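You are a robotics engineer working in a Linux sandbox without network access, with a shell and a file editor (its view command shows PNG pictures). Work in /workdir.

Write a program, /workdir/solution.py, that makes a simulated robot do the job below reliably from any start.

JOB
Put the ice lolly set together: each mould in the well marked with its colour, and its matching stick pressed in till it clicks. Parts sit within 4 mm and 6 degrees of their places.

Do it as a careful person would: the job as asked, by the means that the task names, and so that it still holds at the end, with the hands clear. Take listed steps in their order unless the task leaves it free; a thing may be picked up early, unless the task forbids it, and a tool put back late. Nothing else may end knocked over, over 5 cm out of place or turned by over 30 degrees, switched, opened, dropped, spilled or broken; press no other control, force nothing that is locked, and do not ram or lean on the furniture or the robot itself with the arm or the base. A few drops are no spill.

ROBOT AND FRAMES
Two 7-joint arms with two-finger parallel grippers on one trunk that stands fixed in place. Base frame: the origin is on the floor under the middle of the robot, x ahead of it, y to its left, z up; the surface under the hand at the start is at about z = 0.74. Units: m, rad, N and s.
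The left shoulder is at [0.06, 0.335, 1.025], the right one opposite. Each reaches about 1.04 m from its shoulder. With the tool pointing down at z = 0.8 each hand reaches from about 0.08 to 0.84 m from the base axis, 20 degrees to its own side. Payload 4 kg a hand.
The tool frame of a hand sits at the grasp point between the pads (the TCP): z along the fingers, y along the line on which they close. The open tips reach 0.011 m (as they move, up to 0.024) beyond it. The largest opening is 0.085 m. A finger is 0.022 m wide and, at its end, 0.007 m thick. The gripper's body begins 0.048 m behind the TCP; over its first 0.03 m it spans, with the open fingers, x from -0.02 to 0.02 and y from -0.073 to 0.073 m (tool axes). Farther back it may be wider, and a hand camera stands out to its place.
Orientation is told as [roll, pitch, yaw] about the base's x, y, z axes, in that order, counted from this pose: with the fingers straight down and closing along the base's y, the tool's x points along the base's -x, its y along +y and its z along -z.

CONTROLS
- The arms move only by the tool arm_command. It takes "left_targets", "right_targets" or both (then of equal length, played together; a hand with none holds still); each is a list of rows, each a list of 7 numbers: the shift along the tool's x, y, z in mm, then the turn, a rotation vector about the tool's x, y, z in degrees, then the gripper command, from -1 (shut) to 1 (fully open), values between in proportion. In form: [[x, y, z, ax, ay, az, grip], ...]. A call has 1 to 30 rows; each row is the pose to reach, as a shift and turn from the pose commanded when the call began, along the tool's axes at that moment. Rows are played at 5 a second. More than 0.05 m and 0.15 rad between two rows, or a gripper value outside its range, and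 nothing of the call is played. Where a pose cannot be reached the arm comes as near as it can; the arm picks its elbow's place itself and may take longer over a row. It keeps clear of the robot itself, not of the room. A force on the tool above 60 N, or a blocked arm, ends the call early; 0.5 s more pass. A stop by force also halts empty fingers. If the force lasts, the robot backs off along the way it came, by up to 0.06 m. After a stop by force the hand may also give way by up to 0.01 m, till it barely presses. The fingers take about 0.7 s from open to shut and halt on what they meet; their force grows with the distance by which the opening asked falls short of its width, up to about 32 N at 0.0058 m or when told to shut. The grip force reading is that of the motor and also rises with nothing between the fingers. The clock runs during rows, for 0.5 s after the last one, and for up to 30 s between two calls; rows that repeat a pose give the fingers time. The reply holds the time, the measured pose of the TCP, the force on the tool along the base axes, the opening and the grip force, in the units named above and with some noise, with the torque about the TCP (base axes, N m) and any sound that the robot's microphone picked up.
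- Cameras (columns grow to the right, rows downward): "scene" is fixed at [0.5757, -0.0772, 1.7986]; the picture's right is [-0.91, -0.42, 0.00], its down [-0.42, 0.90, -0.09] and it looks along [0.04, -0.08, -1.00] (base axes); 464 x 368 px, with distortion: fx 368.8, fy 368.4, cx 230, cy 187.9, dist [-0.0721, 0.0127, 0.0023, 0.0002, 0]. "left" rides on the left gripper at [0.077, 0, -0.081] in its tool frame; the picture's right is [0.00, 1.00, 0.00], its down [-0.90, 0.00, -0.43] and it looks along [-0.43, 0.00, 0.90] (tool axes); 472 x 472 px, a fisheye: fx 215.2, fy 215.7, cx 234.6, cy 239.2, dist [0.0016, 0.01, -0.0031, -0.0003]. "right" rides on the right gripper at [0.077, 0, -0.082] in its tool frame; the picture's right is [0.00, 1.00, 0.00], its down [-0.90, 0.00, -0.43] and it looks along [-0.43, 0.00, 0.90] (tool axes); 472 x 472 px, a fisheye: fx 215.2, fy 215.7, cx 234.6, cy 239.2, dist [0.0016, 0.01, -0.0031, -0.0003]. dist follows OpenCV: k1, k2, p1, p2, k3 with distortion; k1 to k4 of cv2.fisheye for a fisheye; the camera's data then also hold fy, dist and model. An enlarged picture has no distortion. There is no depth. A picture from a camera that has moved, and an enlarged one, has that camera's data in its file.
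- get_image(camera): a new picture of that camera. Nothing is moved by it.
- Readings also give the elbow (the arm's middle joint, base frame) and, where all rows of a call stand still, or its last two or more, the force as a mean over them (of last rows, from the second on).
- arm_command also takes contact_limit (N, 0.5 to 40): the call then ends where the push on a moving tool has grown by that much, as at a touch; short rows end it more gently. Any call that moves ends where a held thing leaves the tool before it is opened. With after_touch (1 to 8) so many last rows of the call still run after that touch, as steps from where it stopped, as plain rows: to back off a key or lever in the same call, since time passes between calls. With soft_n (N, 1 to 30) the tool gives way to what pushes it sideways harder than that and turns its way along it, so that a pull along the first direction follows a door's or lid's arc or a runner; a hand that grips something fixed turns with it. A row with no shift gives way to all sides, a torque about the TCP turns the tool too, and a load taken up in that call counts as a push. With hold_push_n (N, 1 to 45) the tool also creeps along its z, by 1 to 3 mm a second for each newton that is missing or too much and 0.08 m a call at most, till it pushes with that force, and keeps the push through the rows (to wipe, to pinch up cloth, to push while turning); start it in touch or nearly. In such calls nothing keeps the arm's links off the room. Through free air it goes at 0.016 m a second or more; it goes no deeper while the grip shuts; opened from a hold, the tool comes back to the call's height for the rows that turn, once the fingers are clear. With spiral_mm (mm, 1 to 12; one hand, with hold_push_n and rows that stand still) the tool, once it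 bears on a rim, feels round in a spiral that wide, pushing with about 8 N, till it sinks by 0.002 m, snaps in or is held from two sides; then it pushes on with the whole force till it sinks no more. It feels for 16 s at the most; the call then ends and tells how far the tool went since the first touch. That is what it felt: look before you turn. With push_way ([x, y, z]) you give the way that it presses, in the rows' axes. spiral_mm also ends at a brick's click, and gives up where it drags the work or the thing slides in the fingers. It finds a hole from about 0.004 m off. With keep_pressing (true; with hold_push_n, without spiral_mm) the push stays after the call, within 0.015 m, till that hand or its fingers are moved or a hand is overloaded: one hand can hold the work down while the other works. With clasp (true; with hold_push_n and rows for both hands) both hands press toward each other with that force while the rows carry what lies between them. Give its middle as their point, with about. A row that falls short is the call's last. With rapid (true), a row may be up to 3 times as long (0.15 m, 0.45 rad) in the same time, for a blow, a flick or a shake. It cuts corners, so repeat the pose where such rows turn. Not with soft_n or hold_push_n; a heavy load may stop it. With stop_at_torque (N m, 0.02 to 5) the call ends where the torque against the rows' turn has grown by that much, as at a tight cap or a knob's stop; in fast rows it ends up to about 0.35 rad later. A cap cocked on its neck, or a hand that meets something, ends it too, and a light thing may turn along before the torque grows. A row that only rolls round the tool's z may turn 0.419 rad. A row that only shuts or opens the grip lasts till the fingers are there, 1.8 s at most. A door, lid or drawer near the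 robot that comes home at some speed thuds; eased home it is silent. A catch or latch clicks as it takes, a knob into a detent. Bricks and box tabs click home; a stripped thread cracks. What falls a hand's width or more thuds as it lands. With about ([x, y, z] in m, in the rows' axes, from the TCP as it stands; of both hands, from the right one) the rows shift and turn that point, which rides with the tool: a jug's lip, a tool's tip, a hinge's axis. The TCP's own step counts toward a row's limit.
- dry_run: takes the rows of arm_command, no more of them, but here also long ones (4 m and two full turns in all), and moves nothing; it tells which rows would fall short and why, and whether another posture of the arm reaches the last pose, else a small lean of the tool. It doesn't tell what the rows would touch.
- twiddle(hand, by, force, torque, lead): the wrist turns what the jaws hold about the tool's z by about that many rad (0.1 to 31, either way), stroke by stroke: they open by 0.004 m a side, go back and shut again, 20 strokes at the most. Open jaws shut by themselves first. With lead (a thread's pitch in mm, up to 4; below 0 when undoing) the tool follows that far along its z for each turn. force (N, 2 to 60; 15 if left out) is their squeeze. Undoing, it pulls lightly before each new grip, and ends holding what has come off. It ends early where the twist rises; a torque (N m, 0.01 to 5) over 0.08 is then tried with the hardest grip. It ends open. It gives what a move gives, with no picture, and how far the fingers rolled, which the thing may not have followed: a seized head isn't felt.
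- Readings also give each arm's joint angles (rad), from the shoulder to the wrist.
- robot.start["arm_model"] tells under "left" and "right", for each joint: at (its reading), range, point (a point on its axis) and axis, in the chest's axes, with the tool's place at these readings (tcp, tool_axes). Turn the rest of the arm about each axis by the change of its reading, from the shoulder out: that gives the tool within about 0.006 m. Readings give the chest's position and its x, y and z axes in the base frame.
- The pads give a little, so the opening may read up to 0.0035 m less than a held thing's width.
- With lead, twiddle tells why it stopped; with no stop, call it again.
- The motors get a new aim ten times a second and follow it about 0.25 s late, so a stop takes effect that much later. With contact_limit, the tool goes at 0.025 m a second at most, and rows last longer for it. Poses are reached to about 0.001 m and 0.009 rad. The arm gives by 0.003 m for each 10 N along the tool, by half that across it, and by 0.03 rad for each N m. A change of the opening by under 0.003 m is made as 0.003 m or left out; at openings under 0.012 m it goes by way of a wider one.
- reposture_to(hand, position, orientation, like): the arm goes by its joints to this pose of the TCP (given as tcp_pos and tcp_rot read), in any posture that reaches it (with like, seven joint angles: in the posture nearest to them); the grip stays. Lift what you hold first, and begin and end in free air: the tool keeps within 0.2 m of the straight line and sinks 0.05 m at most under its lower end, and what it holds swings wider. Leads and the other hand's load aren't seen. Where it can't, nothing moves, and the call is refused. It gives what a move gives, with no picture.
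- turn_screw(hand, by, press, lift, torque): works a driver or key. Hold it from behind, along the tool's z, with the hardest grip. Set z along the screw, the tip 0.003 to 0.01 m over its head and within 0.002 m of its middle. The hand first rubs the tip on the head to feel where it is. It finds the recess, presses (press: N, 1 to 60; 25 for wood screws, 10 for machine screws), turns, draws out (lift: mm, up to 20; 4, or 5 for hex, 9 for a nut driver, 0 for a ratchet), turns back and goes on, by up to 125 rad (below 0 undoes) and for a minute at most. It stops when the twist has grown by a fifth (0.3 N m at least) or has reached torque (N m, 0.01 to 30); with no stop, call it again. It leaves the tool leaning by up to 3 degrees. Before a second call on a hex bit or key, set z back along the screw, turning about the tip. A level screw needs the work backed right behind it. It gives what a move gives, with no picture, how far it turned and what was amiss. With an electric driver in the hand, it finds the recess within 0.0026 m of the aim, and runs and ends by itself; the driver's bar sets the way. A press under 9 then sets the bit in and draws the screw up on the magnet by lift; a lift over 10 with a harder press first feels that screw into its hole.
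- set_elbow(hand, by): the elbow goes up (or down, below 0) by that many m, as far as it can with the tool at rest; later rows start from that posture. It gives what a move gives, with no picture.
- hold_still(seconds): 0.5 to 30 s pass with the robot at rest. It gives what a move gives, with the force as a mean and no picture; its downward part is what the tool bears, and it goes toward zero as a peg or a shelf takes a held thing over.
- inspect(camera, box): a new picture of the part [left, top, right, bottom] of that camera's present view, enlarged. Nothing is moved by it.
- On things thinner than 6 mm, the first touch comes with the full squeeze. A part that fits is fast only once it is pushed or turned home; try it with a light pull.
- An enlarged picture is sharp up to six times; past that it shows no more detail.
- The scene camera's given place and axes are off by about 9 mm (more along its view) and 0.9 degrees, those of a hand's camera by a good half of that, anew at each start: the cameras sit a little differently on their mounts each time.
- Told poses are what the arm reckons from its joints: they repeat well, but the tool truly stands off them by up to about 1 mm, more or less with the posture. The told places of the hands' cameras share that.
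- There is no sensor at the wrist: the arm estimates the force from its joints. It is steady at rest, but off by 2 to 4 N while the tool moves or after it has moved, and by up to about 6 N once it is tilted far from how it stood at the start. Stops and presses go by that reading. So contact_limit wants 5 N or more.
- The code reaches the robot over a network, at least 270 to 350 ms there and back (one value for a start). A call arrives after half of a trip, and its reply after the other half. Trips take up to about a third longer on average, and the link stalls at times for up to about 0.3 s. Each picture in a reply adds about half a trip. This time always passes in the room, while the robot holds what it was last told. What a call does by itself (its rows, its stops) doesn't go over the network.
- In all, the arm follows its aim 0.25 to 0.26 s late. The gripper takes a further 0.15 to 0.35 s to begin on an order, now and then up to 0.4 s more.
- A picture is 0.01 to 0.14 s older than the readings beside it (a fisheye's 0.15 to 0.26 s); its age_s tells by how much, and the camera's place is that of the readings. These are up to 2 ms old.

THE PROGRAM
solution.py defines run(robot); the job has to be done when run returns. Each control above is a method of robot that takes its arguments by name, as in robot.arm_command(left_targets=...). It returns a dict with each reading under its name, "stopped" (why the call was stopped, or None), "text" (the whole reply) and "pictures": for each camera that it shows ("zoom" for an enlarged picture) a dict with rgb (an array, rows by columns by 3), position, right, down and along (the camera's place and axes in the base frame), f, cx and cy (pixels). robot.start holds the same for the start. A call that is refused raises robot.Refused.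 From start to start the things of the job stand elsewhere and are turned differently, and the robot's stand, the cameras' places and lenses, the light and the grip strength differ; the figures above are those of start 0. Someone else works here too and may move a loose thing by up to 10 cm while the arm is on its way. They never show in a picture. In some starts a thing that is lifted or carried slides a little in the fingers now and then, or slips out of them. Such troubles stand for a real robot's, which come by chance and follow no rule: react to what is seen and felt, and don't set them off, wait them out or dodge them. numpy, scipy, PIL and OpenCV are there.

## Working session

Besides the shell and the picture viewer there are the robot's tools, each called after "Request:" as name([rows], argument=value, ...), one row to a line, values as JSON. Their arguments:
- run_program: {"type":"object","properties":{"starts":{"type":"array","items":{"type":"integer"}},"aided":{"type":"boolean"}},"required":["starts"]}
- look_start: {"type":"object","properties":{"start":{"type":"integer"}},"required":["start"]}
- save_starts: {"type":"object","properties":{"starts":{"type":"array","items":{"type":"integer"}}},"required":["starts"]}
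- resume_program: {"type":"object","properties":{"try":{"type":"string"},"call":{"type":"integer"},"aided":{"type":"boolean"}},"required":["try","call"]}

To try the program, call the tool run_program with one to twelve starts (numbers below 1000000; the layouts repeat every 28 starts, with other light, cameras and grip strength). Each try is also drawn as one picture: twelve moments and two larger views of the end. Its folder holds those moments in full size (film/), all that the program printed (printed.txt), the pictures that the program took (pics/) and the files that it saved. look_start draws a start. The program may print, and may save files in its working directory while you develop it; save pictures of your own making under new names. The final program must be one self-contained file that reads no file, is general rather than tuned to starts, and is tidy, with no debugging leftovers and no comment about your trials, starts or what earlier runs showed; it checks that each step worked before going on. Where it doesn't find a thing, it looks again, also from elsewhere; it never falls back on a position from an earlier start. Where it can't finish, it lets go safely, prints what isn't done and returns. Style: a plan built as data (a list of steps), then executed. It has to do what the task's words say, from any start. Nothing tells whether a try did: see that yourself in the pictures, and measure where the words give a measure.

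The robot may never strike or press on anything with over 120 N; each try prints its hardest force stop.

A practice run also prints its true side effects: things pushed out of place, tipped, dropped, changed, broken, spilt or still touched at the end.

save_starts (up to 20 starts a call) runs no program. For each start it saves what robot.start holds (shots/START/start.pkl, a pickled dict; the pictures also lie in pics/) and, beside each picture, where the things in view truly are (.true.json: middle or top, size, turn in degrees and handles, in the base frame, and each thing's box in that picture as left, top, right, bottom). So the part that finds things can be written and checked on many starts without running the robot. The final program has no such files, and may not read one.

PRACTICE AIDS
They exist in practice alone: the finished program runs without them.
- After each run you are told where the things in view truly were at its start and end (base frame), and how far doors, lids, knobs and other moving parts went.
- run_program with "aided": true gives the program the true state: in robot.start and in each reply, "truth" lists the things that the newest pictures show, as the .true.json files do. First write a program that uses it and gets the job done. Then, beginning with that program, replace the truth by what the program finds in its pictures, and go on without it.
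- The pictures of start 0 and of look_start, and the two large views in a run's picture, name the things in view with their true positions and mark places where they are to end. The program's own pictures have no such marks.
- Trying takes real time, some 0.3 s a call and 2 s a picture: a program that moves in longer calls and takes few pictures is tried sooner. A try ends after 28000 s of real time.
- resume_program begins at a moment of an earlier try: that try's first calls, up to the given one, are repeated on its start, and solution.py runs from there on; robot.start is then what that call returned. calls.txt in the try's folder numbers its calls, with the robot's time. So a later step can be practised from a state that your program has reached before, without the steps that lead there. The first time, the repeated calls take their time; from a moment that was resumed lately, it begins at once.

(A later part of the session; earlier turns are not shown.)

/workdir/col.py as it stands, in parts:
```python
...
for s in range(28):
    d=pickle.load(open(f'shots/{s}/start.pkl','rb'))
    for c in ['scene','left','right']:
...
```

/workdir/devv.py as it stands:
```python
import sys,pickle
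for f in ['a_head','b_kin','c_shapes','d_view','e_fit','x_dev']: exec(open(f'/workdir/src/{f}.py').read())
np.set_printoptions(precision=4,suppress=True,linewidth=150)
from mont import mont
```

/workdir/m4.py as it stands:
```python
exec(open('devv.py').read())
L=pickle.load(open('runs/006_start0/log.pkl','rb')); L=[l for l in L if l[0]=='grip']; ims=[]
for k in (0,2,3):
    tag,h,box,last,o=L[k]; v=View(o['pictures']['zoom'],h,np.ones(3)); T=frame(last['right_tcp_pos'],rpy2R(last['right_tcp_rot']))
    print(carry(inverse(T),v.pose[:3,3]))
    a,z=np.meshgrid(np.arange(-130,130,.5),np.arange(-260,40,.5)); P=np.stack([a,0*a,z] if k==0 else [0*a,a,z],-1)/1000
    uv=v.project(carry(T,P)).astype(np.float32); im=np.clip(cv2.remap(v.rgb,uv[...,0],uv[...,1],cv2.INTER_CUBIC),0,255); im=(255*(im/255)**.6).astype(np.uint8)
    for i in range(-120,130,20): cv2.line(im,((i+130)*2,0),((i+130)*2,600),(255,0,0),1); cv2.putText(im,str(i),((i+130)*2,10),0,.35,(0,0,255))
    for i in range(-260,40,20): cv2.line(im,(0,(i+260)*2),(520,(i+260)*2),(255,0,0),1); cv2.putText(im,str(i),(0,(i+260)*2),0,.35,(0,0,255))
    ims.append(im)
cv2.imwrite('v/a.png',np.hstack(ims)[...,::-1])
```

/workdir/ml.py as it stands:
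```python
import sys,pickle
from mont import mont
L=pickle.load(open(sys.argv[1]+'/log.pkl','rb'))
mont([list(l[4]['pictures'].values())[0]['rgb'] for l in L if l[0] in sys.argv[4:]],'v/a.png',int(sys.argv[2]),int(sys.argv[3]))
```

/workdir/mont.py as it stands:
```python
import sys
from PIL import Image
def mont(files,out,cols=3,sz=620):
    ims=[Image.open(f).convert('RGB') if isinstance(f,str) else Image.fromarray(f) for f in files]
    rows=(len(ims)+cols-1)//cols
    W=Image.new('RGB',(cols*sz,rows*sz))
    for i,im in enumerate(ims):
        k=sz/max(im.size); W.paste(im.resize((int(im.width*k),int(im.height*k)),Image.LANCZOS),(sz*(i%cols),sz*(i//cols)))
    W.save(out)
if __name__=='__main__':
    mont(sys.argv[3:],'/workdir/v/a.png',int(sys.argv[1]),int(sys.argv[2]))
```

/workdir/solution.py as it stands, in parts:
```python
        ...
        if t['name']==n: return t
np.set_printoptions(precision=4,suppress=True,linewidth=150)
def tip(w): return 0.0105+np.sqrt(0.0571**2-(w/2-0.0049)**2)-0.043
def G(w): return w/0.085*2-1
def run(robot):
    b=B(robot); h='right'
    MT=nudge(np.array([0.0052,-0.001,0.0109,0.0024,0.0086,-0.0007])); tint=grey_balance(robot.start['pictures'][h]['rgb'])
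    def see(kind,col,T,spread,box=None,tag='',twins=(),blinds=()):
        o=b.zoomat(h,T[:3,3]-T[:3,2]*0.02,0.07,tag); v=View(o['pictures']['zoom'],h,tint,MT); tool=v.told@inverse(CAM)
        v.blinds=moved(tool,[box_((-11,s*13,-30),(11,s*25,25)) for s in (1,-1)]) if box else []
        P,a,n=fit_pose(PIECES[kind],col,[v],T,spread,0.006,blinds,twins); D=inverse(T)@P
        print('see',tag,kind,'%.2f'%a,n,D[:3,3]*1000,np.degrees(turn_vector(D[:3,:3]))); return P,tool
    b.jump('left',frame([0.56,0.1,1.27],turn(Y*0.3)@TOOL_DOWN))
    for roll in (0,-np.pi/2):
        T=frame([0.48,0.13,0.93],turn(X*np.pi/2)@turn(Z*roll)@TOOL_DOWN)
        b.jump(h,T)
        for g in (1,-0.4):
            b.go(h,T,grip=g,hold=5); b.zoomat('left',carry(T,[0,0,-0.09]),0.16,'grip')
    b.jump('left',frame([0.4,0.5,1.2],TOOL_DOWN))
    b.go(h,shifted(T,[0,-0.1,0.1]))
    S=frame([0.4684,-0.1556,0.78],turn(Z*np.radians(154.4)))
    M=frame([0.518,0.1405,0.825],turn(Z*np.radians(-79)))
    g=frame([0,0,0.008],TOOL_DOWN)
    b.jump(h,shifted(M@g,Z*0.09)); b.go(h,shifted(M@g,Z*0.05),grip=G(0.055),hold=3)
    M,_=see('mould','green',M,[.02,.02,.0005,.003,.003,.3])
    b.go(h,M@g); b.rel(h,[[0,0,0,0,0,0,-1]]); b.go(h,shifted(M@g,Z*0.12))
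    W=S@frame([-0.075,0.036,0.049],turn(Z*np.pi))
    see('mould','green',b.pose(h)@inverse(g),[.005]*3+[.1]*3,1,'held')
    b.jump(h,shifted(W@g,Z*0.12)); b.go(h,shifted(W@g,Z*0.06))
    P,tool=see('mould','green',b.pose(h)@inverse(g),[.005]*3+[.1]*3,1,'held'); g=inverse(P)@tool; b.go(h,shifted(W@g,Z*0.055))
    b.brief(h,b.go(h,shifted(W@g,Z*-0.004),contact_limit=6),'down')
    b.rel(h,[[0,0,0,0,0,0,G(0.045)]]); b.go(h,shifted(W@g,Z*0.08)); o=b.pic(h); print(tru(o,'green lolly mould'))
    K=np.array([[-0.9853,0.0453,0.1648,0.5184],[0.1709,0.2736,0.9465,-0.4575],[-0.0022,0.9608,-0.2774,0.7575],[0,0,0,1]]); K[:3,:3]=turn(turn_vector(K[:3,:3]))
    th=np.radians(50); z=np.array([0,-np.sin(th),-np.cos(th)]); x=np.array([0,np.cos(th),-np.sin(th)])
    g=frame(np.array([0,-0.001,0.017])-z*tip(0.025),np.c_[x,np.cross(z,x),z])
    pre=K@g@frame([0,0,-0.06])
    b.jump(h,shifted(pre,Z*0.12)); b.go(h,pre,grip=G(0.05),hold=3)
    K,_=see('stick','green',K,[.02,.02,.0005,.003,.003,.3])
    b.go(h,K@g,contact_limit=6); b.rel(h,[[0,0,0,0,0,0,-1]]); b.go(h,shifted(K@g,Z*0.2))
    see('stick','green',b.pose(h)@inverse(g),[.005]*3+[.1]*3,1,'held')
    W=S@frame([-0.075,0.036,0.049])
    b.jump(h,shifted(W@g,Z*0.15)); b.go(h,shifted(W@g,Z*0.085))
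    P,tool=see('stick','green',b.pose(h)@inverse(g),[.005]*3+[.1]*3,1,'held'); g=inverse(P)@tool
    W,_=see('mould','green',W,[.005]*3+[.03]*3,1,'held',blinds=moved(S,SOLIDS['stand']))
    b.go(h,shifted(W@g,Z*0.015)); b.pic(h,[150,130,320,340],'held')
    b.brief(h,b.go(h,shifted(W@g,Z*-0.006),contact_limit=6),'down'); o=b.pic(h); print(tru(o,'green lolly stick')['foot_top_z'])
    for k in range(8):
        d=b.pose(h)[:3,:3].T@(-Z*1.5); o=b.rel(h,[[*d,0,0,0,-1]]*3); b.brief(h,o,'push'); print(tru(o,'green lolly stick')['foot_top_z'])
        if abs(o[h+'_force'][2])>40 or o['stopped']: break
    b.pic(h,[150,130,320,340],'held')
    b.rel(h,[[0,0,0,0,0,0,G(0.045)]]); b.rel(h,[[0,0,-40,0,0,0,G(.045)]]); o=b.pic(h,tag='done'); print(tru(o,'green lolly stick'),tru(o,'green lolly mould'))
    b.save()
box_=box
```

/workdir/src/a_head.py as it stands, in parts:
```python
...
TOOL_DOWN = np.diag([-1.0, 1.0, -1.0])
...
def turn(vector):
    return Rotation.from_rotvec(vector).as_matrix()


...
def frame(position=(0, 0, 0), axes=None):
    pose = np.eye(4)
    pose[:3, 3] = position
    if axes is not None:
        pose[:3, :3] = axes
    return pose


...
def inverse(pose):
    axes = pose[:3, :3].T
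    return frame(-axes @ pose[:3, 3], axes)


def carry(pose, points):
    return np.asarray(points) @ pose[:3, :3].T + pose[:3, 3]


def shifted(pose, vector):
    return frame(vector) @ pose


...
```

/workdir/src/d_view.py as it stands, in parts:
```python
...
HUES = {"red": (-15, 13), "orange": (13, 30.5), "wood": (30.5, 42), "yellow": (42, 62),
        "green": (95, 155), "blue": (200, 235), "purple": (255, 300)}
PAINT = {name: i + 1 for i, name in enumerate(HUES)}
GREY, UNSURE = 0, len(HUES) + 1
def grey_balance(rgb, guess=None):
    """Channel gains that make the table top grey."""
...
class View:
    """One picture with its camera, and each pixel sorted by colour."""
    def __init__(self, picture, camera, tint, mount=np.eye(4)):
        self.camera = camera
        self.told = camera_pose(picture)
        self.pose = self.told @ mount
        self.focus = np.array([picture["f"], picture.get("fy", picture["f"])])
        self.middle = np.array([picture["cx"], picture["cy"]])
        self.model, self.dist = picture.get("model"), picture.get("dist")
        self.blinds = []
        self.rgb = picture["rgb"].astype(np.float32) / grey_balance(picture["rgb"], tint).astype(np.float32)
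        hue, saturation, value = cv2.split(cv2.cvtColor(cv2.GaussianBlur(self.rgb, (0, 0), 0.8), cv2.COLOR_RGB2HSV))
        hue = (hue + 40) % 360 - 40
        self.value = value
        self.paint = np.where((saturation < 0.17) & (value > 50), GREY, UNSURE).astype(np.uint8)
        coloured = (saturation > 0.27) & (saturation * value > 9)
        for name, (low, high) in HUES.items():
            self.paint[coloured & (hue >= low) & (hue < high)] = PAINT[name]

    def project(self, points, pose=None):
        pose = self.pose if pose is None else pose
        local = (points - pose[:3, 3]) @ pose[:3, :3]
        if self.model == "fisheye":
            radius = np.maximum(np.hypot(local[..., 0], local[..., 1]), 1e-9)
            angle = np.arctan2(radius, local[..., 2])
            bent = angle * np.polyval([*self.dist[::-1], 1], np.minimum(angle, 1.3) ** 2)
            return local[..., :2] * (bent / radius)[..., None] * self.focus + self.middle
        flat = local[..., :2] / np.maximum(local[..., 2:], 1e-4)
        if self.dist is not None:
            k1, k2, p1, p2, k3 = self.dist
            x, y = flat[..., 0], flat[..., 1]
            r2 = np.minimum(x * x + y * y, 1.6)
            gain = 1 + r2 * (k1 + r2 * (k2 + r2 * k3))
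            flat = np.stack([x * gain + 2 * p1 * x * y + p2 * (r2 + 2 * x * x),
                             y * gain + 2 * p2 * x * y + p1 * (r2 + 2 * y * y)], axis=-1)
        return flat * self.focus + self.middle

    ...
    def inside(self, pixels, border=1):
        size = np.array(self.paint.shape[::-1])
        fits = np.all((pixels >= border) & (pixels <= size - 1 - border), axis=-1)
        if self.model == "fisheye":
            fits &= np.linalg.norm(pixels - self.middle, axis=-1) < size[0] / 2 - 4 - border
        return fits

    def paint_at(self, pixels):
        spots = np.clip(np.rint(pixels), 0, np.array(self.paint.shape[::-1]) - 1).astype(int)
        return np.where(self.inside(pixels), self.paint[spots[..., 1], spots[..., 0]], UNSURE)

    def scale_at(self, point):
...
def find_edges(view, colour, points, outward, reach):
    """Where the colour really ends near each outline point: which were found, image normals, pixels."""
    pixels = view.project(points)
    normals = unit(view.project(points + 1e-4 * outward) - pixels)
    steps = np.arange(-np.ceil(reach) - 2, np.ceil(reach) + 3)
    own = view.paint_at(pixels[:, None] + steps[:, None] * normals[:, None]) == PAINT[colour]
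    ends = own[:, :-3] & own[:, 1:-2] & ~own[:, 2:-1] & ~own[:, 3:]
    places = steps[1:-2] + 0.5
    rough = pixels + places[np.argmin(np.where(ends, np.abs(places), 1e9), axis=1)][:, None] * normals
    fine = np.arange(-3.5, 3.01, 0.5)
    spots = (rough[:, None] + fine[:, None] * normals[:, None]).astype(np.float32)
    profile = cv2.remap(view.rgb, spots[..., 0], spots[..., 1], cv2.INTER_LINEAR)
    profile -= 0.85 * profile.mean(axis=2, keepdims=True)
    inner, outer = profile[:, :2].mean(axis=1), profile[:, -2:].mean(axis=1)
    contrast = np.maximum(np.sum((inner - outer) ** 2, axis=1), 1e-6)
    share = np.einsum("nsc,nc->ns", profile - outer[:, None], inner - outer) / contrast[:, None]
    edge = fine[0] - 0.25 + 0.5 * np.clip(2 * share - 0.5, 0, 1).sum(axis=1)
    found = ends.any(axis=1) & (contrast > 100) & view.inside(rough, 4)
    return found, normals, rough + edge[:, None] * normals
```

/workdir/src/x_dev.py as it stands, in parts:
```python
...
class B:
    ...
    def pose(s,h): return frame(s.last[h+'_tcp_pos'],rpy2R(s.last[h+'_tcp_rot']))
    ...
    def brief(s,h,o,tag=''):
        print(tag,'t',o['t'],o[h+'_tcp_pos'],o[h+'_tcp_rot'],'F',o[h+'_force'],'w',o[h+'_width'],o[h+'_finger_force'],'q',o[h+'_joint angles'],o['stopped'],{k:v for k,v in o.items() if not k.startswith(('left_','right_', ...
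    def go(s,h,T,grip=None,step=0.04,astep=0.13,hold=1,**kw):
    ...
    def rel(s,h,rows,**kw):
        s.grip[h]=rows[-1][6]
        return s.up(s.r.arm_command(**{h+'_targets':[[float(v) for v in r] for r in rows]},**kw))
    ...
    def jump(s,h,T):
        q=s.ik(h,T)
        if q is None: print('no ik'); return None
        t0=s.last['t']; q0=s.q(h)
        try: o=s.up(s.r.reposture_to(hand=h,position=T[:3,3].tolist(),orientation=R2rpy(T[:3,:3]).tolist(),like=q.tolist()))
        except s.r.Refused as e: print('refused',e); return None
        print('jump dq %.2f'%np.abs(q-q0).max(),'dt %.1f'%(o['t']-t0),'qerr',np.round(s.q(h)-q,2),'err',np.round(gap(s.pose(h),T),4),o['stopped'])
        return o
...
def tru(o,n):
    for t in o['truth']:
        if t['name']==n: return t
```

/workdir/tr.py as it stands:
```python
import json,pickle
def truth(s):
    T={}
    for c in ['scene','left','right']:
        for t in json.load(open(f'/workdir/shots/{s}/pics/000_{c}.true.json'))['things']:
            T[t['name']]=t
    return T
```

Request:
run_program(starts=[0], aided=true)

```text
start 0: the program ran to its end; ended at 136 s after 54 calls; force stops 0; side effects: none; picture: runs/007_start0/film.png
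truly, at the start (base frame, m): lolly stand middle [0.467, -0.156, 0.76], turned 154.0 degrees; red lolly mould middle [0.377, 0.015, 0.782], turned 57.0 degrees; orange lolly mould middle [0.784, -0.23, 0.782], turned 145.0 degrees; yellow lolly mould middle [0.684, -0.009, 0.782], turned 162.0 degrees; green lolly mould middle [0.517, 0.14, 0.782], turned -79.0 degrees; blue lolly mould middle [0.597, 0.041, 0.782], turned 44.0 degrees; purple lolly mould middle [0.713, -0.201, 0.782], turned -49.0 degrees; red lolly stick middle [0.777, -0.39, 0.76], turned 77.0 degrees; orange lolly stick middle [0.784, 0.192, 0.76], turned -88.0 degrees; yellow lolly stick middle [0.822, 0.02, 0.76], turned 164.0 degrees; green lolly stick middle [0.516, -0.467, 0.76], turned 170.0 degrees; blue lolly stick middle [0.62, -0.358, 0.76], turned 45.0 degrees; purple lolly stick middle [0.63, 0.175, 0.76], turned -173.0 degrees; stick holder middle [0.66, 0.3, 0.772], turned -90.0 degrees
truly, at the end (base frame, m): lolly stand middle [0.487, -0.165, 0.76], turned 158.0 degrees; red lolly mould middle [0.377, 0.015, 0.782], turned 57.0 degrees; orange lolly mould middle [0.784, -0.23, 0.782], turned 145.0 degrees; yellow lolly mould middle [0.684, -0.009, 0.782], turned 162.0 degrees; green lolly mould middle [0.556, -0.233, 0.802], turned -22.0 degrees; blue lolly mould middle [0.597, 0.041, 0.782], turned 44.0 degrees; purple lolly mould middle [0.713, -0.201, 0.782], turned -49.0 degrees; red lolly stick middle [0.777, -0.39, 0.76], turned 77.0 degrees; orange lolly stick middle [0.784, 0.192, 0.76], turned -88.0 degrees; yellow lolly stick middle [0.822, 0.02, 0.76], turned 164.0 degrees; green lolly stick middle [0.429, -0.25, 0.76], turned 37.0 degrees; blue lolly stick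 middle [0.62, -0.358, 0.76], turned 45.0 degrees; purple lolly stick middle [0.63, 0.175, 0.76], turned -173.0 degrees; stick holder middle [0.66, -0.58, 0.772], turned -90.0 degrees
held stick 0.79 142 [-0.3515 -0.0486 -0.0735] [-0.1265 -0.8605  0.1349]
jump dq 1.64 dt 7.1 qerr [ 0.04 -0.02  0.06 -0.   -0.04  0.03  0.04] err [0.0006 0.0061] None
see held stick 0.94 142 [-0.0095  0.0416 -0.0714] [-0.1792 -0.8975  0.1494]
see held mould 0.06 67 [2.8412 2.5252 0.1498] [ 0.303  -0.0292  0.2168]
down t 119.7 [0.5091, -0.2369, 0.874] [-0.026, -0.859, 1.15] F [-3.1, 1.7, 1.4] w 0.0277 32.2 q [-0.906, 0.829, -0.85, 2.107, -0.82, 0.358, -0.937] stopped in row 1 (right hand): the force on the tool changed by as much as was asked; the commanded pose now lies on the row's line, as far along as the tool got {'stopped in row 1 (right hand)': "the force on the tool changed by as much as was asked; the commanded pose now lies on the row's line, as far along as the tool got"}
[0.778, 0.886]
push t 121.5 [0.5091, -0.2371, 0.874] [-0.026, -0.861, 1.141] F [-2.6, 2.1, 2.7] w 0.0277 32.4 q [-0.913, 0.833, -0.859, 2.114, -0.827, 0.344, -0.934] None {}
[0.778, 0.886]
push t 123.0 [0.509, -0.2372, 0.874] [-0.026, -0.862, 1.141] F [-2.9, 1.5, 7.6] w 0.0277 31.8 q [-0.915, 0.836, -0.859, 2.114, -0.829, 0.346, -0.93] None {}
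[0.778, 0.886]
push t 124.3 [0.5091, -0.2372, 0.8739] [-0.026, -0.864, 1.141] F [-3.0, 1.5, 10.2] w 0.0277 31.8 q [-0.915, 0.838, -0.86, 2.114, -0.829, 0.346, -0.93] None {}
[0.778, 0.886]
push t 125.8 [0.5092, -0.2372, 0.8739] [-0.026, -0.866, 1.143] F [-3.4, 0.9, 14.8] w 0.0277 32.0 q [-0.916, 0.84, -0.86, 2.112, -0.829, 0.346, -0.927] None {}
[0.778, 0.886]
push t 127.2 [0.5094, -0.2371, 0.8738] [-0.026, -0.867, 1.143] F [-3.5, 0.8, 17.1] w 0.0277 31.4 q [-0.918, 0.841, -0.862, 2.112, -0.829, 0.346, -0.925] None {}
[0.778, 0.886]
push t 128.5 [0.51, -0.2366, 0.8738] [-0.029, -0.867, 1.149] F [-5.3, 0.5, 21.1] w 0.0277 31.8 q [-0.915, 0.843, -0.86, 2.11, -0.827, 0.347, -0.923] None {}
[0.778, 0.886]
push t 130.0 [0.5104, -0.2366, 0.8737] [-0.028, -0.871, 1.148] F [-4.9, 0.8, 23.1] w 0.0277 31.3 q [-0.915, 0.845, -0.86, 2.107, -0.826, 0.351, -0.923] None {}
[0.778, 0.886]
push t 131.4 [0.5104, -0.2366, 0.8737] [-0.031, -0.876, 1.152] F [-4.6, 1.5, 28.0] w 0.0277 31.8 q [-0.922, 0.853, -0.866, 2.108, -0.827, 0.346, -0.915] None {}
[0.778, 0.886]
{'name': 'green lolly stick', 'centre': [0.439, -0.255, 0.765], 'size': [0.058, 0.034, 0.104], 'yaw': 44.0, 'tilt': 107, 'foot_top_z': [0.73, 0.799]} {'name': 'green lolly mould', 'centre': [0.556, -0.233, 0.802], 'size': [0.05, 0.026, 0.085], 'yaw': -22.0, 'tilt': 50, 'foot_top_z': [0.755, 0.848]}
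```

```bash
cd /workdir; head -14 runs/007_start0/printed.txt | cut -c1-200; python3 ml.py runs/007_start0 4 380 held; cp v/a.png v/b.png; sed -i 's/006_start0/007_start0/' m4.py; python3 m4.py
```

```text
no ik
jump dq 4.16 dt 12.8 qerr [-0.01  0.   -0.01  0.    0.   -0.01  0.01] err [0.0002 0.0053] None
solution.py:494: UserWarning: Gimbal lock detected. Setting third angle to zero since it is not possible to uniquely determine all angles.
  b.jump(h,T)
jump dq 4.56 dt 14.5 qerr [-0.02 -0.   -0.04 -0.    0.01 -0.02  0.02] err [0.0005 0.0022] None
jump dq 5.38 dt 16.9 qerr [ 0.05 -0.01  0.08  0.   -0.02 -0.    0.02] err [0.0004 0.001 ] None
jump dq 2.14 dt 7.1 qerr [ 0.01  0.    0.02 -0.01 -0.02  0.01  0.01] err [0.0003 0.0063] None
see  mould 0.69 85 [ 1.3701 -0.7893 -0.3457] [ 0.0752 -0.0174 -0.0276]
see held mould 0.78 77 [-0.3254  1.1267 -2.6249] [-1.5186 -6.7123  0.0658]
jump dq 1.30 dt 5.2 qerr [-0.01  0.   -0.01  0.    0.   -0.   -0.01] err [0.0001 0.0042] None
see held mould 0.77 77 [ 2.1476  0.0212 -3.2086] [-1.223  -6.4715  1.3016]
down t 79.9 [0.5213, -0.2203, 0.8704] [0.023, 0.117, -0.471] F [-2.7, 0.0, -0.6] w 0.0256 31.9 q [-0.237, 0.742, -0.696, 1.569, 0.401, 1.065, 2.124] stopped in row 2 (right hand): the force on the too
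{'name': 'green lolly mould', 'centre': [0.532, -0.227, 0.801], 'size': [0.05, 0.026, 0.085], 'yaw': -26.0, 'tilt': 68, 'foot_top_z': [0.762, 0.84]}
jump dq 4.69 dt 14.9 qerr [ 0.04 -0.01  0.07  0.   -0.04 -0.03  0.03] err [0.0006 0.0055] None
[0.1308 0.2354 0.0412]
[ 0.236  -0.1296  0.0406]
[ 0.2356 -0.1305  0.0417]
```

View /workdir/v/b.png

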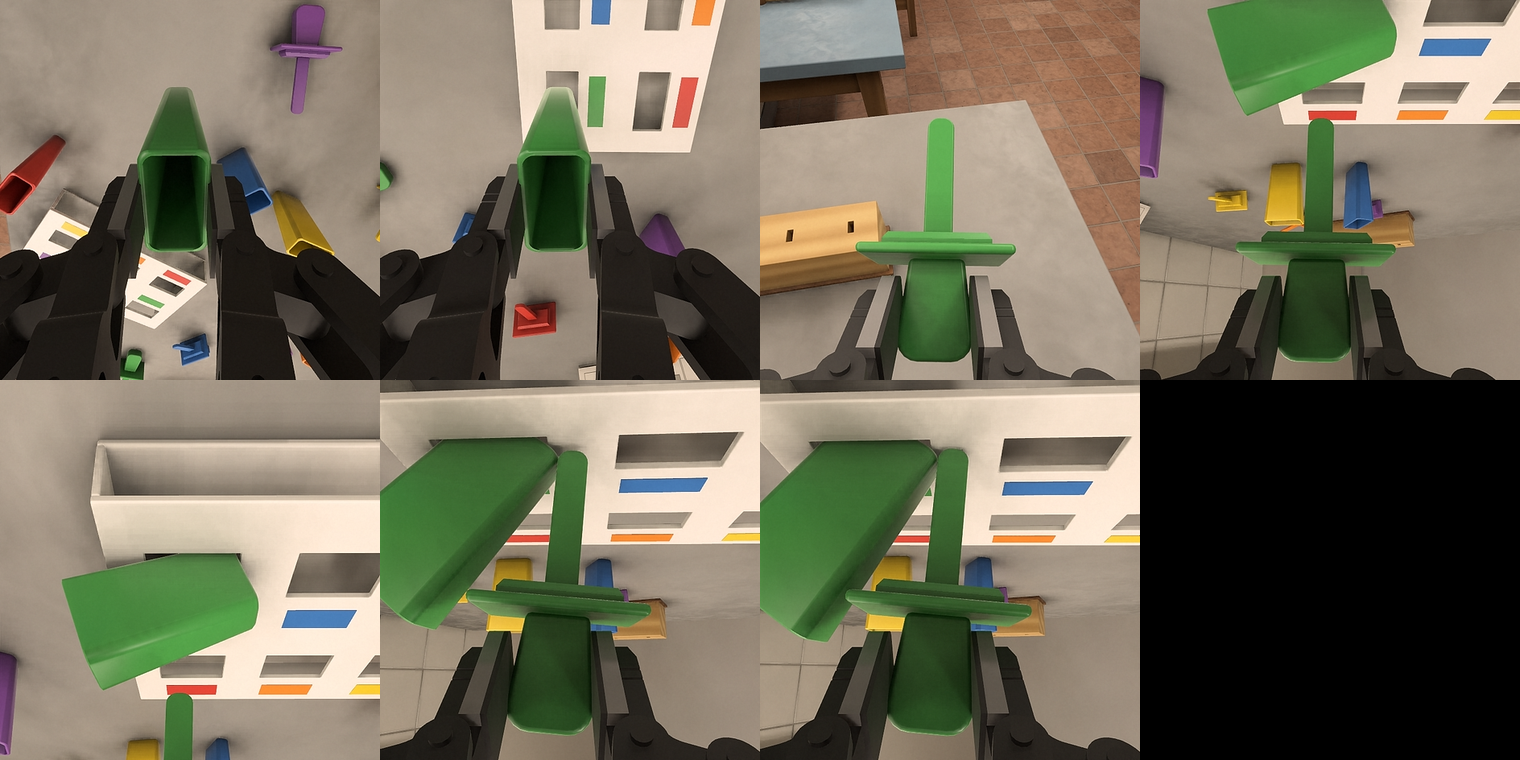

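View /workdir/v/a.png

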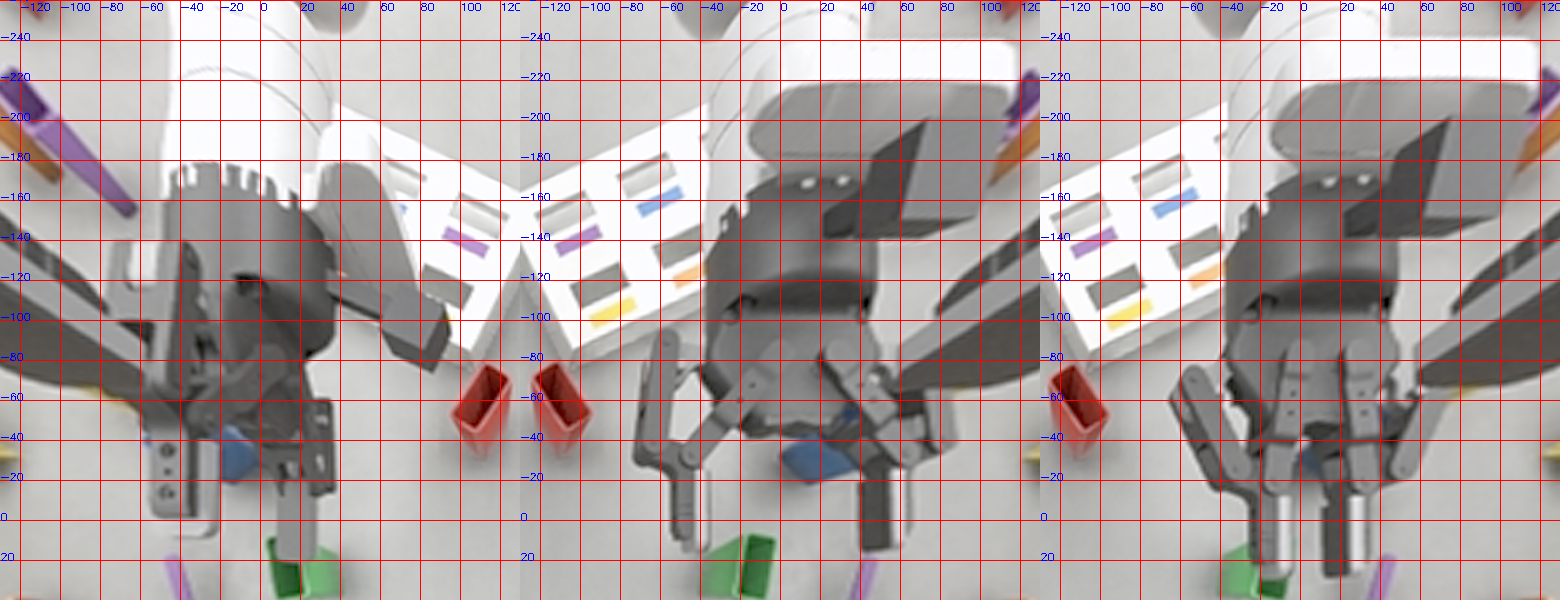

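```bash
cd /workdir
python3 - <<'E'
s=open('src/d_view.py').read()
a=s.index("        coloured = (saturation > 0.27)"); b=s.index("    def project(")
s=s[:a]+'''        self.tone = np.zeros_like(self.paint)
        for name, (low, high) in HUES.items():
            self.tone[(saturation * value > 6) & (hue >= low) & (hue < high)] = PAINT[name]
        coloured = (self.tone > 0) & (saturation > 0.27) & (saturation * value > 9)
        self.paint[coloured] = self.tone[coloured]
        self.saturation = saturation

'''+s[b:]
a=s.index("    steps = np.arange(-np.ceil(reach)"); b=s.index("    fine = np.arange(")
s=s[:a]+'''    steps = np.arange(-np.ceil(reach) - 3, np.ceil(reach) + 4)
    own = view.strength(colour, pixels[:, None] + steps[:, None] * normals[:, None])
    before, after = (own[:, :-5] + own[:, 1:-4]) / 2, (own[:, 4:-1] + own[:, 5:]) / 2
    half = (before + after) / 2
    ends = (before > 0.16) & (after < 0.45 * before) & (own[:, 2:-3] >= half) & (own[:, 3:-2] < half)
    places = steps[2:-3] + 0.5
    rough = pixels + places[np.argmin(np.where(ends, np.abs(places), 1e9), axis=1)][:, None] * normals
'''+s[b:]
s=s.replace('''    def paint_at(self, pixels):
        spots = np.clip(np.rint(pixels), 0, np.array(self.paint.shape[::-1]) - 1).astype(int)
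        return np.where(self.inside(pixels), self.paint[spots[..., 1], spots[..., 0]], UNSURE)
''','''    def index(self, pixels):
        spots = np.clip(np.rint(pixels), 0, np.array(self.paint.shape[::-1]) - 1).astype(int)
        return spots[..., 1], spots[..., 0]

    def paint_at(self, pixels):
        return np.where(self.inside(pixels), self.paint[self.index(pixels)], UNSURE)

    def strength(self, colour, pixels):
        index = self.index(pixels)
        return np.where(self.tone[index] == PAINT[colour], self.saturation[index], 0)
''')
open('src/d_view.py','w').write(s)
s=open('solution.py').read(); s=s[s.index("np.set_printoptions(precision=4"):]
a=s.index("    b.jump('left',frame([0.56"); b=s.index("    S=frame([0.4684")
s=s[:a]+"    b.jump('left',frame([0.43,0.4,1.1],TOOL_DOWN))\n"+s[b:]
s=s.replace("g=frame([0,0,0.008],TOOL_DOWN)","g=frame([0,0,-0.016],turn(Z*np.pi/2)@turn(Y*-0.45)@TOOL_DOWN)@frame([0,0,-0.021]); M=M@frame(axes=turn(Z*np.pi))")
s=s.replace("grip=G(0.055)","grip=G(0.075)").replace("b.rel(h,[[0,0,0,0,0,0,G(0.045)]]); b.go(h,shifted(W@g,Z*0.08))","b.rel(h,[[0,0,0,0,0,0,G(0.065)]]); b.go(h,shifted(W@g,Z*0.08))")
s=s.replace("box_((-11,s*13,-30),(11,s*25,25))","box_((-11,s*500*b.last[h+'_width'],-30),(11,s*(500*b.last[h+'_width']+12),25))")
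s=s.replace("W=S@frame([-0.075,0.036,0.049],turn(Z*np.pi))","W=S@frame([-0.075,0.036,0.049])")
s=s.replace("    b.brief(h,b.go(h,shifted(W@g,Z*-0.004),contact_limit=6),'down')\n","""    for d in [(0,0),(1.5,0),(-1.5,0),(0,1.5),(0,-1.5),(2.5,0),(-2.5,0),(0,2.5),(0,-2.5)]:
        Wd=W@frame([d[0]/1000,d[1]/1000,0]); b.go(h,shifted(Wd@g,Z*0.042),hold=2); e=(inverse(W)@b.pose(h)@inverse(g))
        o=b.go(h,shifted(Wd@g,Z*0.030),contact_limit=5); print(d,carry(e,[0,0,-0.085])*1000,(inverse(W)@b.pose(h)@inverse(g))[:3,3]*1000,bool(o['stopped']),tru(o,'lolly stand')['centre']); b.go(h,shifted(Wd@g,Z*0.042))
    b.go(h,shifted(W@g,Z*0.042),hold=2)
    b.brief(h,b.go(h,shifted(W@g,Z*-0.004),contact_limit=6),'down')
""").replace("b.brief(h,o,'push'); print(tru(o,'green lolly stick')['foot_top_z'])","print(o[h+'_tcp_pos'],o[h+'_force'],tru(o,'green lolly stick')['foot_top_z'],[l for l in o['text'].split('\\n') if not l.startswith(('left','right','chest','t:'))])")
open('exp.py','w').write(s)
E
cat src/a_head.py src/b_kin.py src/c_shapes.py src/d_view.py src/e_fit.py src/x_dev.py exp.py > solution.py
```

```text
(no output)
```

Request:
run_program(starts=[0], aided=true)

```text
start 0: the program ran to its end; ended at 122 s after 70 calls; force stops 0; side effects: none; picture: runs/008_start0/film.png
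truly, at the start (base frame, m): lolly stand middle [0.467, -0.156, 0.76], turned 154.0 degrees; red lolly mould middle [0.377, 0.015, 0.782], turned 57.0 degrees; orange lolly mould middle [0.784, -0.23, 0.782], turned 145.0 degrees; yellow lolly mould middle [0.684, -0.009, 0.782], turned 162.0 degrees; green lolly mould middle [0.517, 0.14, 0.782], turned -79.0 degrees; blue lolly mould middle [0.597, 0.041, 0.782], turned 44.0 degrees; purple lolly mould middle [0.713, -0.201, 0.782], turned -49.0 degrees; red lolly stick middle [0.777, -0.39, 0.76], turned 77.0 degrees; orange lolly stick middle [0.784, 0.192, 0.76], turned -88.0 degrees; yellow lolly stick middle [0.822, 0.02, 0.76], turned 164.0 degrees; green lolly stick middle [0.516, -0.467, 0.76], turned 170.0 degrees; blue lolly stick middle [0.62, -0.358, 0.76], turned 45.0 degrees; purple lolly stick middle [0.63, 0.175, 0.76], turned -173.0 degrees; stick holder middle [0.66, 0.3, 0.772], turned -90.0 degrees
truly, at the end (base frame, m): lolly stand middle [0.467, -0.156, 0.76], turned 154.0 degrees; red lolly mould middle [0.377, 0.015, 0.782], turned 57.0 degrees; orange lolly mould middle [0.784, -0.23, 0.782], turned 145.0 degrees; yellow lolly mould middle [0.684, -0.009, 0.782], turned 162.0 degrees; green lolly mould middle [0.517, 0.14, 0.782], turned -79.0 degrees; blue lolly mould middle [0.597, 0.041, 0.782], turned 44.0 degrees; purple lolly mould middle [0.713, -0.201, 0.782], turned -49.0 degrees; red lolly stick middle [0.777, -0.39, 0.76], turned 77.0 degrees; orange lolly stick middle [0.784, 0.192, 0.76], turned -88.0 degrees; yellow lolly stick middle [0.822, 0.02, 0.76], turned 164.0 degrees; green lolly stick middle [0.522, -0.219, 0.796], turned 155.0 degrees; blue lolly stick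 middle [0.62, -0.358, 0.76], turned 45.0 degrees; purple lolly stick middle [0.63, 0.175, 0.76], turned -173.0 degrees; stick holder middle [0.66, -0.58, 0.772], turned -90.0 degrees; stick holder middle [0.66, 0.3, 0.772], turned -90.0 degrees
[0. 0. 0.]
(0, 0) [  0.0733  -0.8135 -43.283 ] [ 0.0537 -0.4681 29.7901] False [0.467, -0.156, 0.76]
(1.5, 0) [  0.821   -0.0639 -43.2311] [ 2.16    0.2247 29.5354] False [0.467, -0.156, 0.76]
(-1.5, 0) [ -2.1355   0.4751 -43.5113] [-1.2641  0.1412 30.3044] False [0.467, -0.156, 0.76]
(0, 1.5) [  0.3386   1.5973 -42.7505] [-0.3366  1.0831 29.7584] False [0.467, -0.156, 0.76]
(0, -1.5) [ -0.6206  -1.7438 -43.2537] [-0.1876 -1.219  30.2001] False [0.467, -0.156, 0.76]
(2.5, 0) [  3.2601   0.4698 -42.9013] [ 2.2631  0.0839 29.9027] False [0.467, -0.156, 0.76]
(-2.5, 0) [ -2.3368   0.1168 -43.2013] [-2.6281 -0.0597 30.3001] False [0.467, -0.156, 0.76]
(0, 2.5) [ -0.052    2.8979 -43.0113] [ 0.3926  2.3748 29.9262] False [0.467, -0.156, 0.76]
(0, -2.5) [ -0.0522  -2.4247 -43.7113] [ 0.4405 -2.4296 29.8156] False [0.467, -0.156, 0.76]
down t 73.4 [0.5255, -0.2119, 0.827] [0.007, -0.452, -2.014] F [-1.9, 0.6, 1.6] w 0.0 26.0 q [0.304, 0.895, -0.239, 1.332, 0.466, 1.34, 0.435] None {}
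{'name': 'green lolly mould', 'centre': [0.517, 0.14, 0.782], 'size': [0.05, 0.026, 0.085], 'yaw': -79.0, 'tilt': 0, 'foot_top_z': [0.74, 0.825]}
jump dq 3.05 dt 10.1 qerr [ 0.04 -0.01  0.08 -0.   -0.04 -0.03  0.03] err [0.0004 0.0045] None
see  stick 0.91 149 [-0.2233 -0.2633 -0.0018] [-0.0053  0.0186 -0.005 ]
see held stick 0.89 152 [-0.3832  0.4662 -0.4601] [-0.4212 -0.7701 -0.0276]
refused it found no way there; nothing moved
see held stick 0.89 152 [ 0.0997 -0.1434 -1.1091] [-0.3434 -0.6453  0.1493]
see held mould 0.00 67 [0. 0. 0.] [0. 0. 0.]
down t 106.6 [0.5138, -0.2354, 0.8558] [-0.018, -0.864, 1.14] F [-2.7, 2.8, 1.0] w 0.0281 31.6 q [-0.967, 0.976, -0.984, 2.098, -0.414, 0.234, -1.29] None {}
[0.76, 0.864]
[0.514, -0.2355, 0.8548] [-3.3, 3.3, 0.4] [0.759, 0.863] []
[0.514, -0.2357, 0.8534] [-2.1, 3.8, 1.0] [0.757, 0.862] []
[0.5143, -0.2358, 0.8519] [0.1, 2.6, 0.4] [0.756, 0.86] []
[0.5142, -0.236, 0.8504] [0.1, 3.3, 1.2] [0.754, 0.859] []
[0.5144, -0.2361, 0.8484] [-1.3, 2.4, -1.2] [0.752, 0.857] []
[0.5143, -0.2358, 0.8472] [-1.8, 2.6, -1.0] [0.751, 0.856] []
[0.5138, -0.2349, 0.8458] [-2.4, 1.7, -1.4] [0.75, 0.854] []
[0.5139, -0.2351, 0.8443] [-3.0, 2.3, -0.6] [0.748, 0.853] []
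{'name': 'green lolly stick', 'centre': [0.522, -0.219, 0.796], 'size': [0.058, 0.034, 0.104], 'yaw': 155.0, 'tilt': 0, 'foot_top_z': [0.744, 0.848]} {'name': 'green lolly mould', 'centre': [0.517, 0.14, 0.782], 'size': [0.05, 0.026, 0.085], 'yaw': -79.0, 'tilt': 0, 'foot_top_z': [0.74, 0.825]}
```

```bash
cd /workdir; head -8 runs/008_start0/printed.txt | cut -c1-200
```

```text
jump dq 5.23 dt 15.9 qerr [ 0.01  0.01  0.02 -0.   -0.01  0.01  0.01] err [0.0009 0.0045] None
no ik
see  mould 0.98 95 [-0.93    1.102  -0.0104] [ 0.0434  0.0756 -0.0861]
see held mould 0.00 102 [0. 0. 0.] [0. 0. 0.]
jump dq 0.97 dt 3.8 qerr [-0.01 -0.   -0.01  0.   -0.   -0.   -0.  ] err [0.0003 0.0074] None
see held mould 0.00 102 [0. 0. 0.] [0. 0. 0.]
(0, 0) [  0.0733  -0.8135 -43.283 ] [ 0.0537 -0.4681 29.7901] False [0.467, -0.156, 0.76]
(1.5, 0) [  0.821   -0.0639 -43.2311] [ 2.16    0.2247 29.5354] False [0.467, -0.156, 0.76]
```

```bash
cd /workdir; sed -i 's/; M=M@frame(axes=turn(Z\*np.pi))//; s/b.jump(h,shifted(W@g,Z\*0.15)); b.go(h,shifted(W@g,Z\*0.085))/b.jump(h,shifted(W@g,Z*0.2)); b.jump(h,shifted(W@g,Z*0.12)); b.go(h,shifted(W@g,Z*0.085))/; s/b.jump(.left.,frame(\[0.43,0.4,1.1\],TOOL_DOWN))/b.go("left",frame([0.43,0.4,1.1],turn(Z*0.3)@TOOL_DOWN))/' exp.py; cat src/a_head.py src/b_kin.py src/c_shapes.py src/d_view.py src/e_fit.py src/x_dev.py exp.py > solution.py
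```

```text
(no output)
```

Request:
run_program(starts=[0], aided=true)

```text
start 0: the program ran to its end; ended at 116 s after 72 calls; force stops 0; side effects: none; picture: runs/009_start0/film.png
truly, at the start (base frame, m): lolly stand middle [0.467, -0.156, 0.76], turned 154.0 degrees; red lolly mould middle [0.377, 0.015, 0.782], turned 57.0 degrees; orange lolly mould middle [0.784, -0.23, 0.782], turned 145.0 degrees; yellow lolly mould middle [0.684, -0.009, 0.782], turned 162.0 degrees; green lolly mould middle [0.517, 0.14, 0.782], turned -79.0 degrees; blue lolly mould middle [0.597, 0.041, 0.782], turned 44.0 degrees; purple lolly mould middle [0.713, -0.201, 0.782], turned -49.0 degrees; red lolly stick middle [0.777, -0.39, 0.76], turned 77.0 degrees; orange lolly stick middle [0.784, 0.192, 0.76], turned -88.0 degrees; yellow lolly stick middle [0.822, 0.02, 0.76], turned 164.0 degrees; green lolly stick middle [0.516, -0.467, 0.76], turned 170.0 degrees; blue lolly stick middle [0.62, -0.358, 0.76], turned 45.0 degrees; purple lolly stick middle [0.63, 0.175, 0.76], turned -173.0 degrees; stick holder middle [0.66, 0.3, 0.772], turned -90.0 degrees
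truly, at the end (base frame, m): lolly stand middle [0.468, -0.155, 0.76], turned 154.0 degrees; red lolly mould middle [0.377, 0.015, 0.782], turned 57.0 degrees; orange lolly mould middle [0.784, -0.23, 0.782], turned 145.0 degrees; yellow lolly mould middle [0.684, -0.009, 0.782], turned 162.0 degrees; green lolly mould middle [0.521, -0.219, 0.786], turned 154.0 degrees; blue lolly mould middle [0.597, 0.041, 0.782], turned 44.0 degrees; purple lolly mould middle [0.713, -0.201, 0.782], turned -49.0 degrees; red lolly stick middle [0.777, -0.39, 0.76], turned 77.0 degrees; orange lolly stick middle [0.784, 0.192, 0.76], turned -88.0 degrees; yellow lolly stick middle [0.822, 0.02, 0.76], turned 164.0 degrees; green lolly stick middle [0.521, -0.22, 0.819], turned 155.0 degrees; blue lolly stick middle [0.62, -0.358, 0.76], turned 45.0 degrees; purple lolly stick middle [0.63, 0.175, 0.76], turned -173.0 degrees; stick holder middle [0.66, -0.58, 0.772], turned -90.0 degrees; stick holder middle [0.66, 0.3, 0.772], turned -90.0 degrees
.6 [0.5233, -0.214, 0.8326] [-0.001, -0.443, -2.019] F [-0.4, 0.6, 0.5] w 0.0497 31.6 q [0.29, 0.881, -0.251, 1.337, 0.461, 1.346, 0.438] stopped in row 3 (right hand): the force on the tool changed by as much as was asked; the commanded pose now lies on the row's line, as far along as the tool got {'stopped in row 3 (right hand)': "the force on the tool changed by as much as was asked; the commanded pose now lies on the row's line, as far along as the tool got"}
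{'name': 'green lolly mould', 'centre': [0.52, -0.221, 0.786], 'size': [0.05, 0.026, 0.085], 'yaw': 154.0, 'tilt': 0, 'foot_top_z': [0.744, 0.829]}
jump dq 3.04 dt 10.2 qerr [ 0.03 -0.01  0.06 -0.   -0.03 -0.03  0.03] err [0.0006 0.0048] None
see  stick 0.91 149 [-0.085  -0.0636  0.0747] [-0.0104 -0.0203 -0.0028]
see held stick 0.86 152 [-0.6046 -0.5495 -0.7206] [-0.2505 -0.5169  0.1325]
jump dq 1.56 dt 6.4 qerr [ 0.03 -0.02  0.06  0.   -0.04  0.02  0.04] err [0.0002 0.0047] None
jump dq 0.23 dt 1.7 qerr [-0.01  0.01 -0.02  0.    0.02 -0.01 -0.01] err [0.0006 0.0032] None
see held stick 0.90 153 [-0.3287 -0.1968 -1.3322] [-0.1109 -0.428   0.274 ]
see held mould 1.00 67 [-0.436   0.1736 -0.3193] [-0.7326  0.0474 -0.0137]
down t 99.6 [0.5127, -0.2366, 0.8626] [-0.025, -0.885, 1.135] F [-0.9, 3.4, 0.9] w 0.0281 31.6 q [-0.927, 0.899, -0.876, 2.114, -0.852, 0.309, -0.871] stopped in row 2 (right hand): the force on the tool changed by as much as was asked; the commanded pose now lies on the row's line, as far along as the tool got {'heard': 'snap', 'stopped in row 2 (right hand)': "the force on the tool changed by as much as was asked; the commanded pose now lies on the row's line, as far along as the tool got"}
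[0.767, 0.871]
[0.5127, -0.2367, 0.8625] [-1.1, 3.0, 4.8] [0.767, 0.871] []
[0.5127, -0.2366, 0.8624] [-1.3, 2.8, 7.4] [0.767, 0.871] []
[0.5128, -0.2365, 0.8623] [-1.4, 2.6, 9.7] [0.767, 0.871] []
[0.5128, -0.2364, 0.8622] [-1.8, 2.0, 14.6] [0.767, 0.871] []
[0.5129, -0.2363, 0.8622] [-1.8, 1.7, 17.0] [0.767, 0.871] []
[0.513, -0.2363, 0.8622] [-2.4, 2.1, 21.3] [0.767, 0.871] []
[0.5128, -0.2364, 0.8622] [-1.5, 2.9, 23.6] [0.767, 0.871] []
[0.5129, -0.2363, 0.862] [-1.7, 2.9, 28.4] [0.767, 0.871] []
{'name': 'green lolly stick', 'centre': [0.521, -0.22, 0.819], 'size': [0.058, 0.034, 0.104], 'yaw': 155.0, 'tilt': 0, 'foot_top_z': [0.767, 0.871]} {'name': 'green lolly mould', 'centre': [0.521, -0.219, 0.786], 'size': [0.05, 0.026, 0.085], 'yaw': 154.0, 'tilt': 0, 'foot_top_z': [0.744, 0.829]}
```

```bash
cd /workdir; head -16 runs/009_start0/printed.txt | cut -c1-170
```

```text
jump dq 1.02 dt 3.6 qerr [ 0.    0.01 -0.01 -0.01  0.01  0.01 -0.  ] err [0.0008 0.0051] None
see  mould 0.97 110 [ 1.1662 -0.9503  0.079 ] [ 0.0539 -0.0895 -0.1711]
see held mould 0.91 113 [ 0.2056 -0.6316 -0.2708] [ 0.5929 -0.0024 -0.2146]
jump dq 1.34 dt 5.4 qerr [ 0.01 -0.    0.02  0.   -0.01 -0.    0.01] err [0.0005 0.0034] None
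see held mould 0.94 111 [-0.8421 -2.2115 -0.7898] [0.6255 0.0454 0.2594]
(0, 0) [  0.0376   0.8091 -42.8414] [ 0.441  -0.2584 30.0047] False [0.467, -0.156, 0.76]
(1.5, 0) [  1.8716  -0.5635 -42.8569] [ 2.068   0.3131 29.8433] False [0.467, -0.156, 0.76]
(-1.5, 0) [ -1.9102  -0.203  -43.3546] [-1.3132 -0.3546 30.3198] False [0.468, -0.156, 0.76]
(0, 1.5) [ -0.4737   1.7038 -42.7946] [ 0.4672  1.1909 29.9437] False [0.468, -0.156, 0.76]
(0, -1.5) [ -0.562  -1.6   -42.858] [-0.1817 -1.3115 31.9281] True [0.468, -0.155, 0.76]
(2.5, 0) [  2.824    0.1787 -42.4735] [ 2.4933 -0.2181 29.9758] False [0.468, -0.155, 0.76]
(-2.5, 0) [ -2.5941   0.0817 -43.0417] [-2.6338 -0.1453 35.9439] True [0.468, -0.155, 0.76]
(0, 2.5) [ -0.5604   2.7362 -42.8576] [-0.144   2.356  29.8279] False [0.468, -0.155, 0.76]
(0, -2.5) [  0.331   -2.7297 -43.7735] [-0.0133 -2.4448 36.1988] True [0.468, -0.155, 0.76]
down t 62.6 [0.5233, -0.214, 0.8326] [-0.001, -0.443, -2.019] F [-0.4, 0.6, 0.5] w 0.0497 31.6 q [0.29, 0.881, -0.251, 1.337, 0.461, 1.346, 0.438] stopped in row 3 (right
{'name': 'green lolly mould', 'centre': [0.52, -0.221, 0.786], 'size': [0.05, 0.026, 0.085], 'yaw': 154.0, 'tilt': 0, 'foot_top_z': [0.744, 0.829]}
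```

```bash
cd /workdir
cat > m5.py <<'E'
exec(open('devv.py').read())
from tr import truth
d=pickle.load(open('shots/19/start.pkl','rb'))
Lf=frame([0.907,-0.083,0.74],turn(Z*np.radians(-3)))
ims=[]
for c in ['scene','right']:
    v=View(d['pictures'][c],c,grey_balance(d['pictures'][c]['rgb']))
    a,s=np.meshgrid(np.arange(230,-230,-1.),np.arange(330,-30,-1.)); t=np.radians(62)
    P=np.stack([-96+s*np.cos(t),a,s*np.sin(t)],-1)/1000
    uv=v.project(carry(Lf,P)).astype(np.float32); ims.append(np.clip(cv2.remap(v.rgb,uv[...,0],uv[...,1],cv2.INTER_CUBIC)*1.3,0,255).astype(np.uint8))
for s in (0,13,8,24):
    d=pickle.load(open(f'shots/{s}/start.pkl','rb')); c='scene'
    v=View(d['pictures'][c],c,grey_balance(d['pictures'][c]['rgb']))
    y,x=np.meshgrid(np.arange(900,-1170,-4.5),np.arange(1370,-250,-4.5)); uv=v.project(np.stack([x,y,0*x+740],-1)/1000).astype(np.float32)
    im=np.clip(cv2.remap(v.rgb,uv[...,0],uv[...,1],cv2.INTER_CUBIC)*1.2,0,255).astype(np.uint8)
    for i in range(-200,1400,200): cv2.line(im,(0,int((1370-i)/4.5)),(460,int((1370-i)/4.5)),(255,0,0),1); cv2.putText(im,str(i),(0,int((1370-i)/4.5)),0,.35,(0,0,255))
    for i in range(-1000,900,200): cv2.line(im,(int((900-i)/4.5),0),(int((900-i)/4.5),360),(255,0,0),1); cv2.putText(im,str(i),(int((900-i)/4.5),10),0,.35,(0,0,255))
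    ims.append(im)
cv2.imwrite('v/a.png',np.vstack([np.hstack(ims[:3]),np.hstack(ims[3:])])[...,::-1])
E
python3 m5.py
```

```text
(no output)
```

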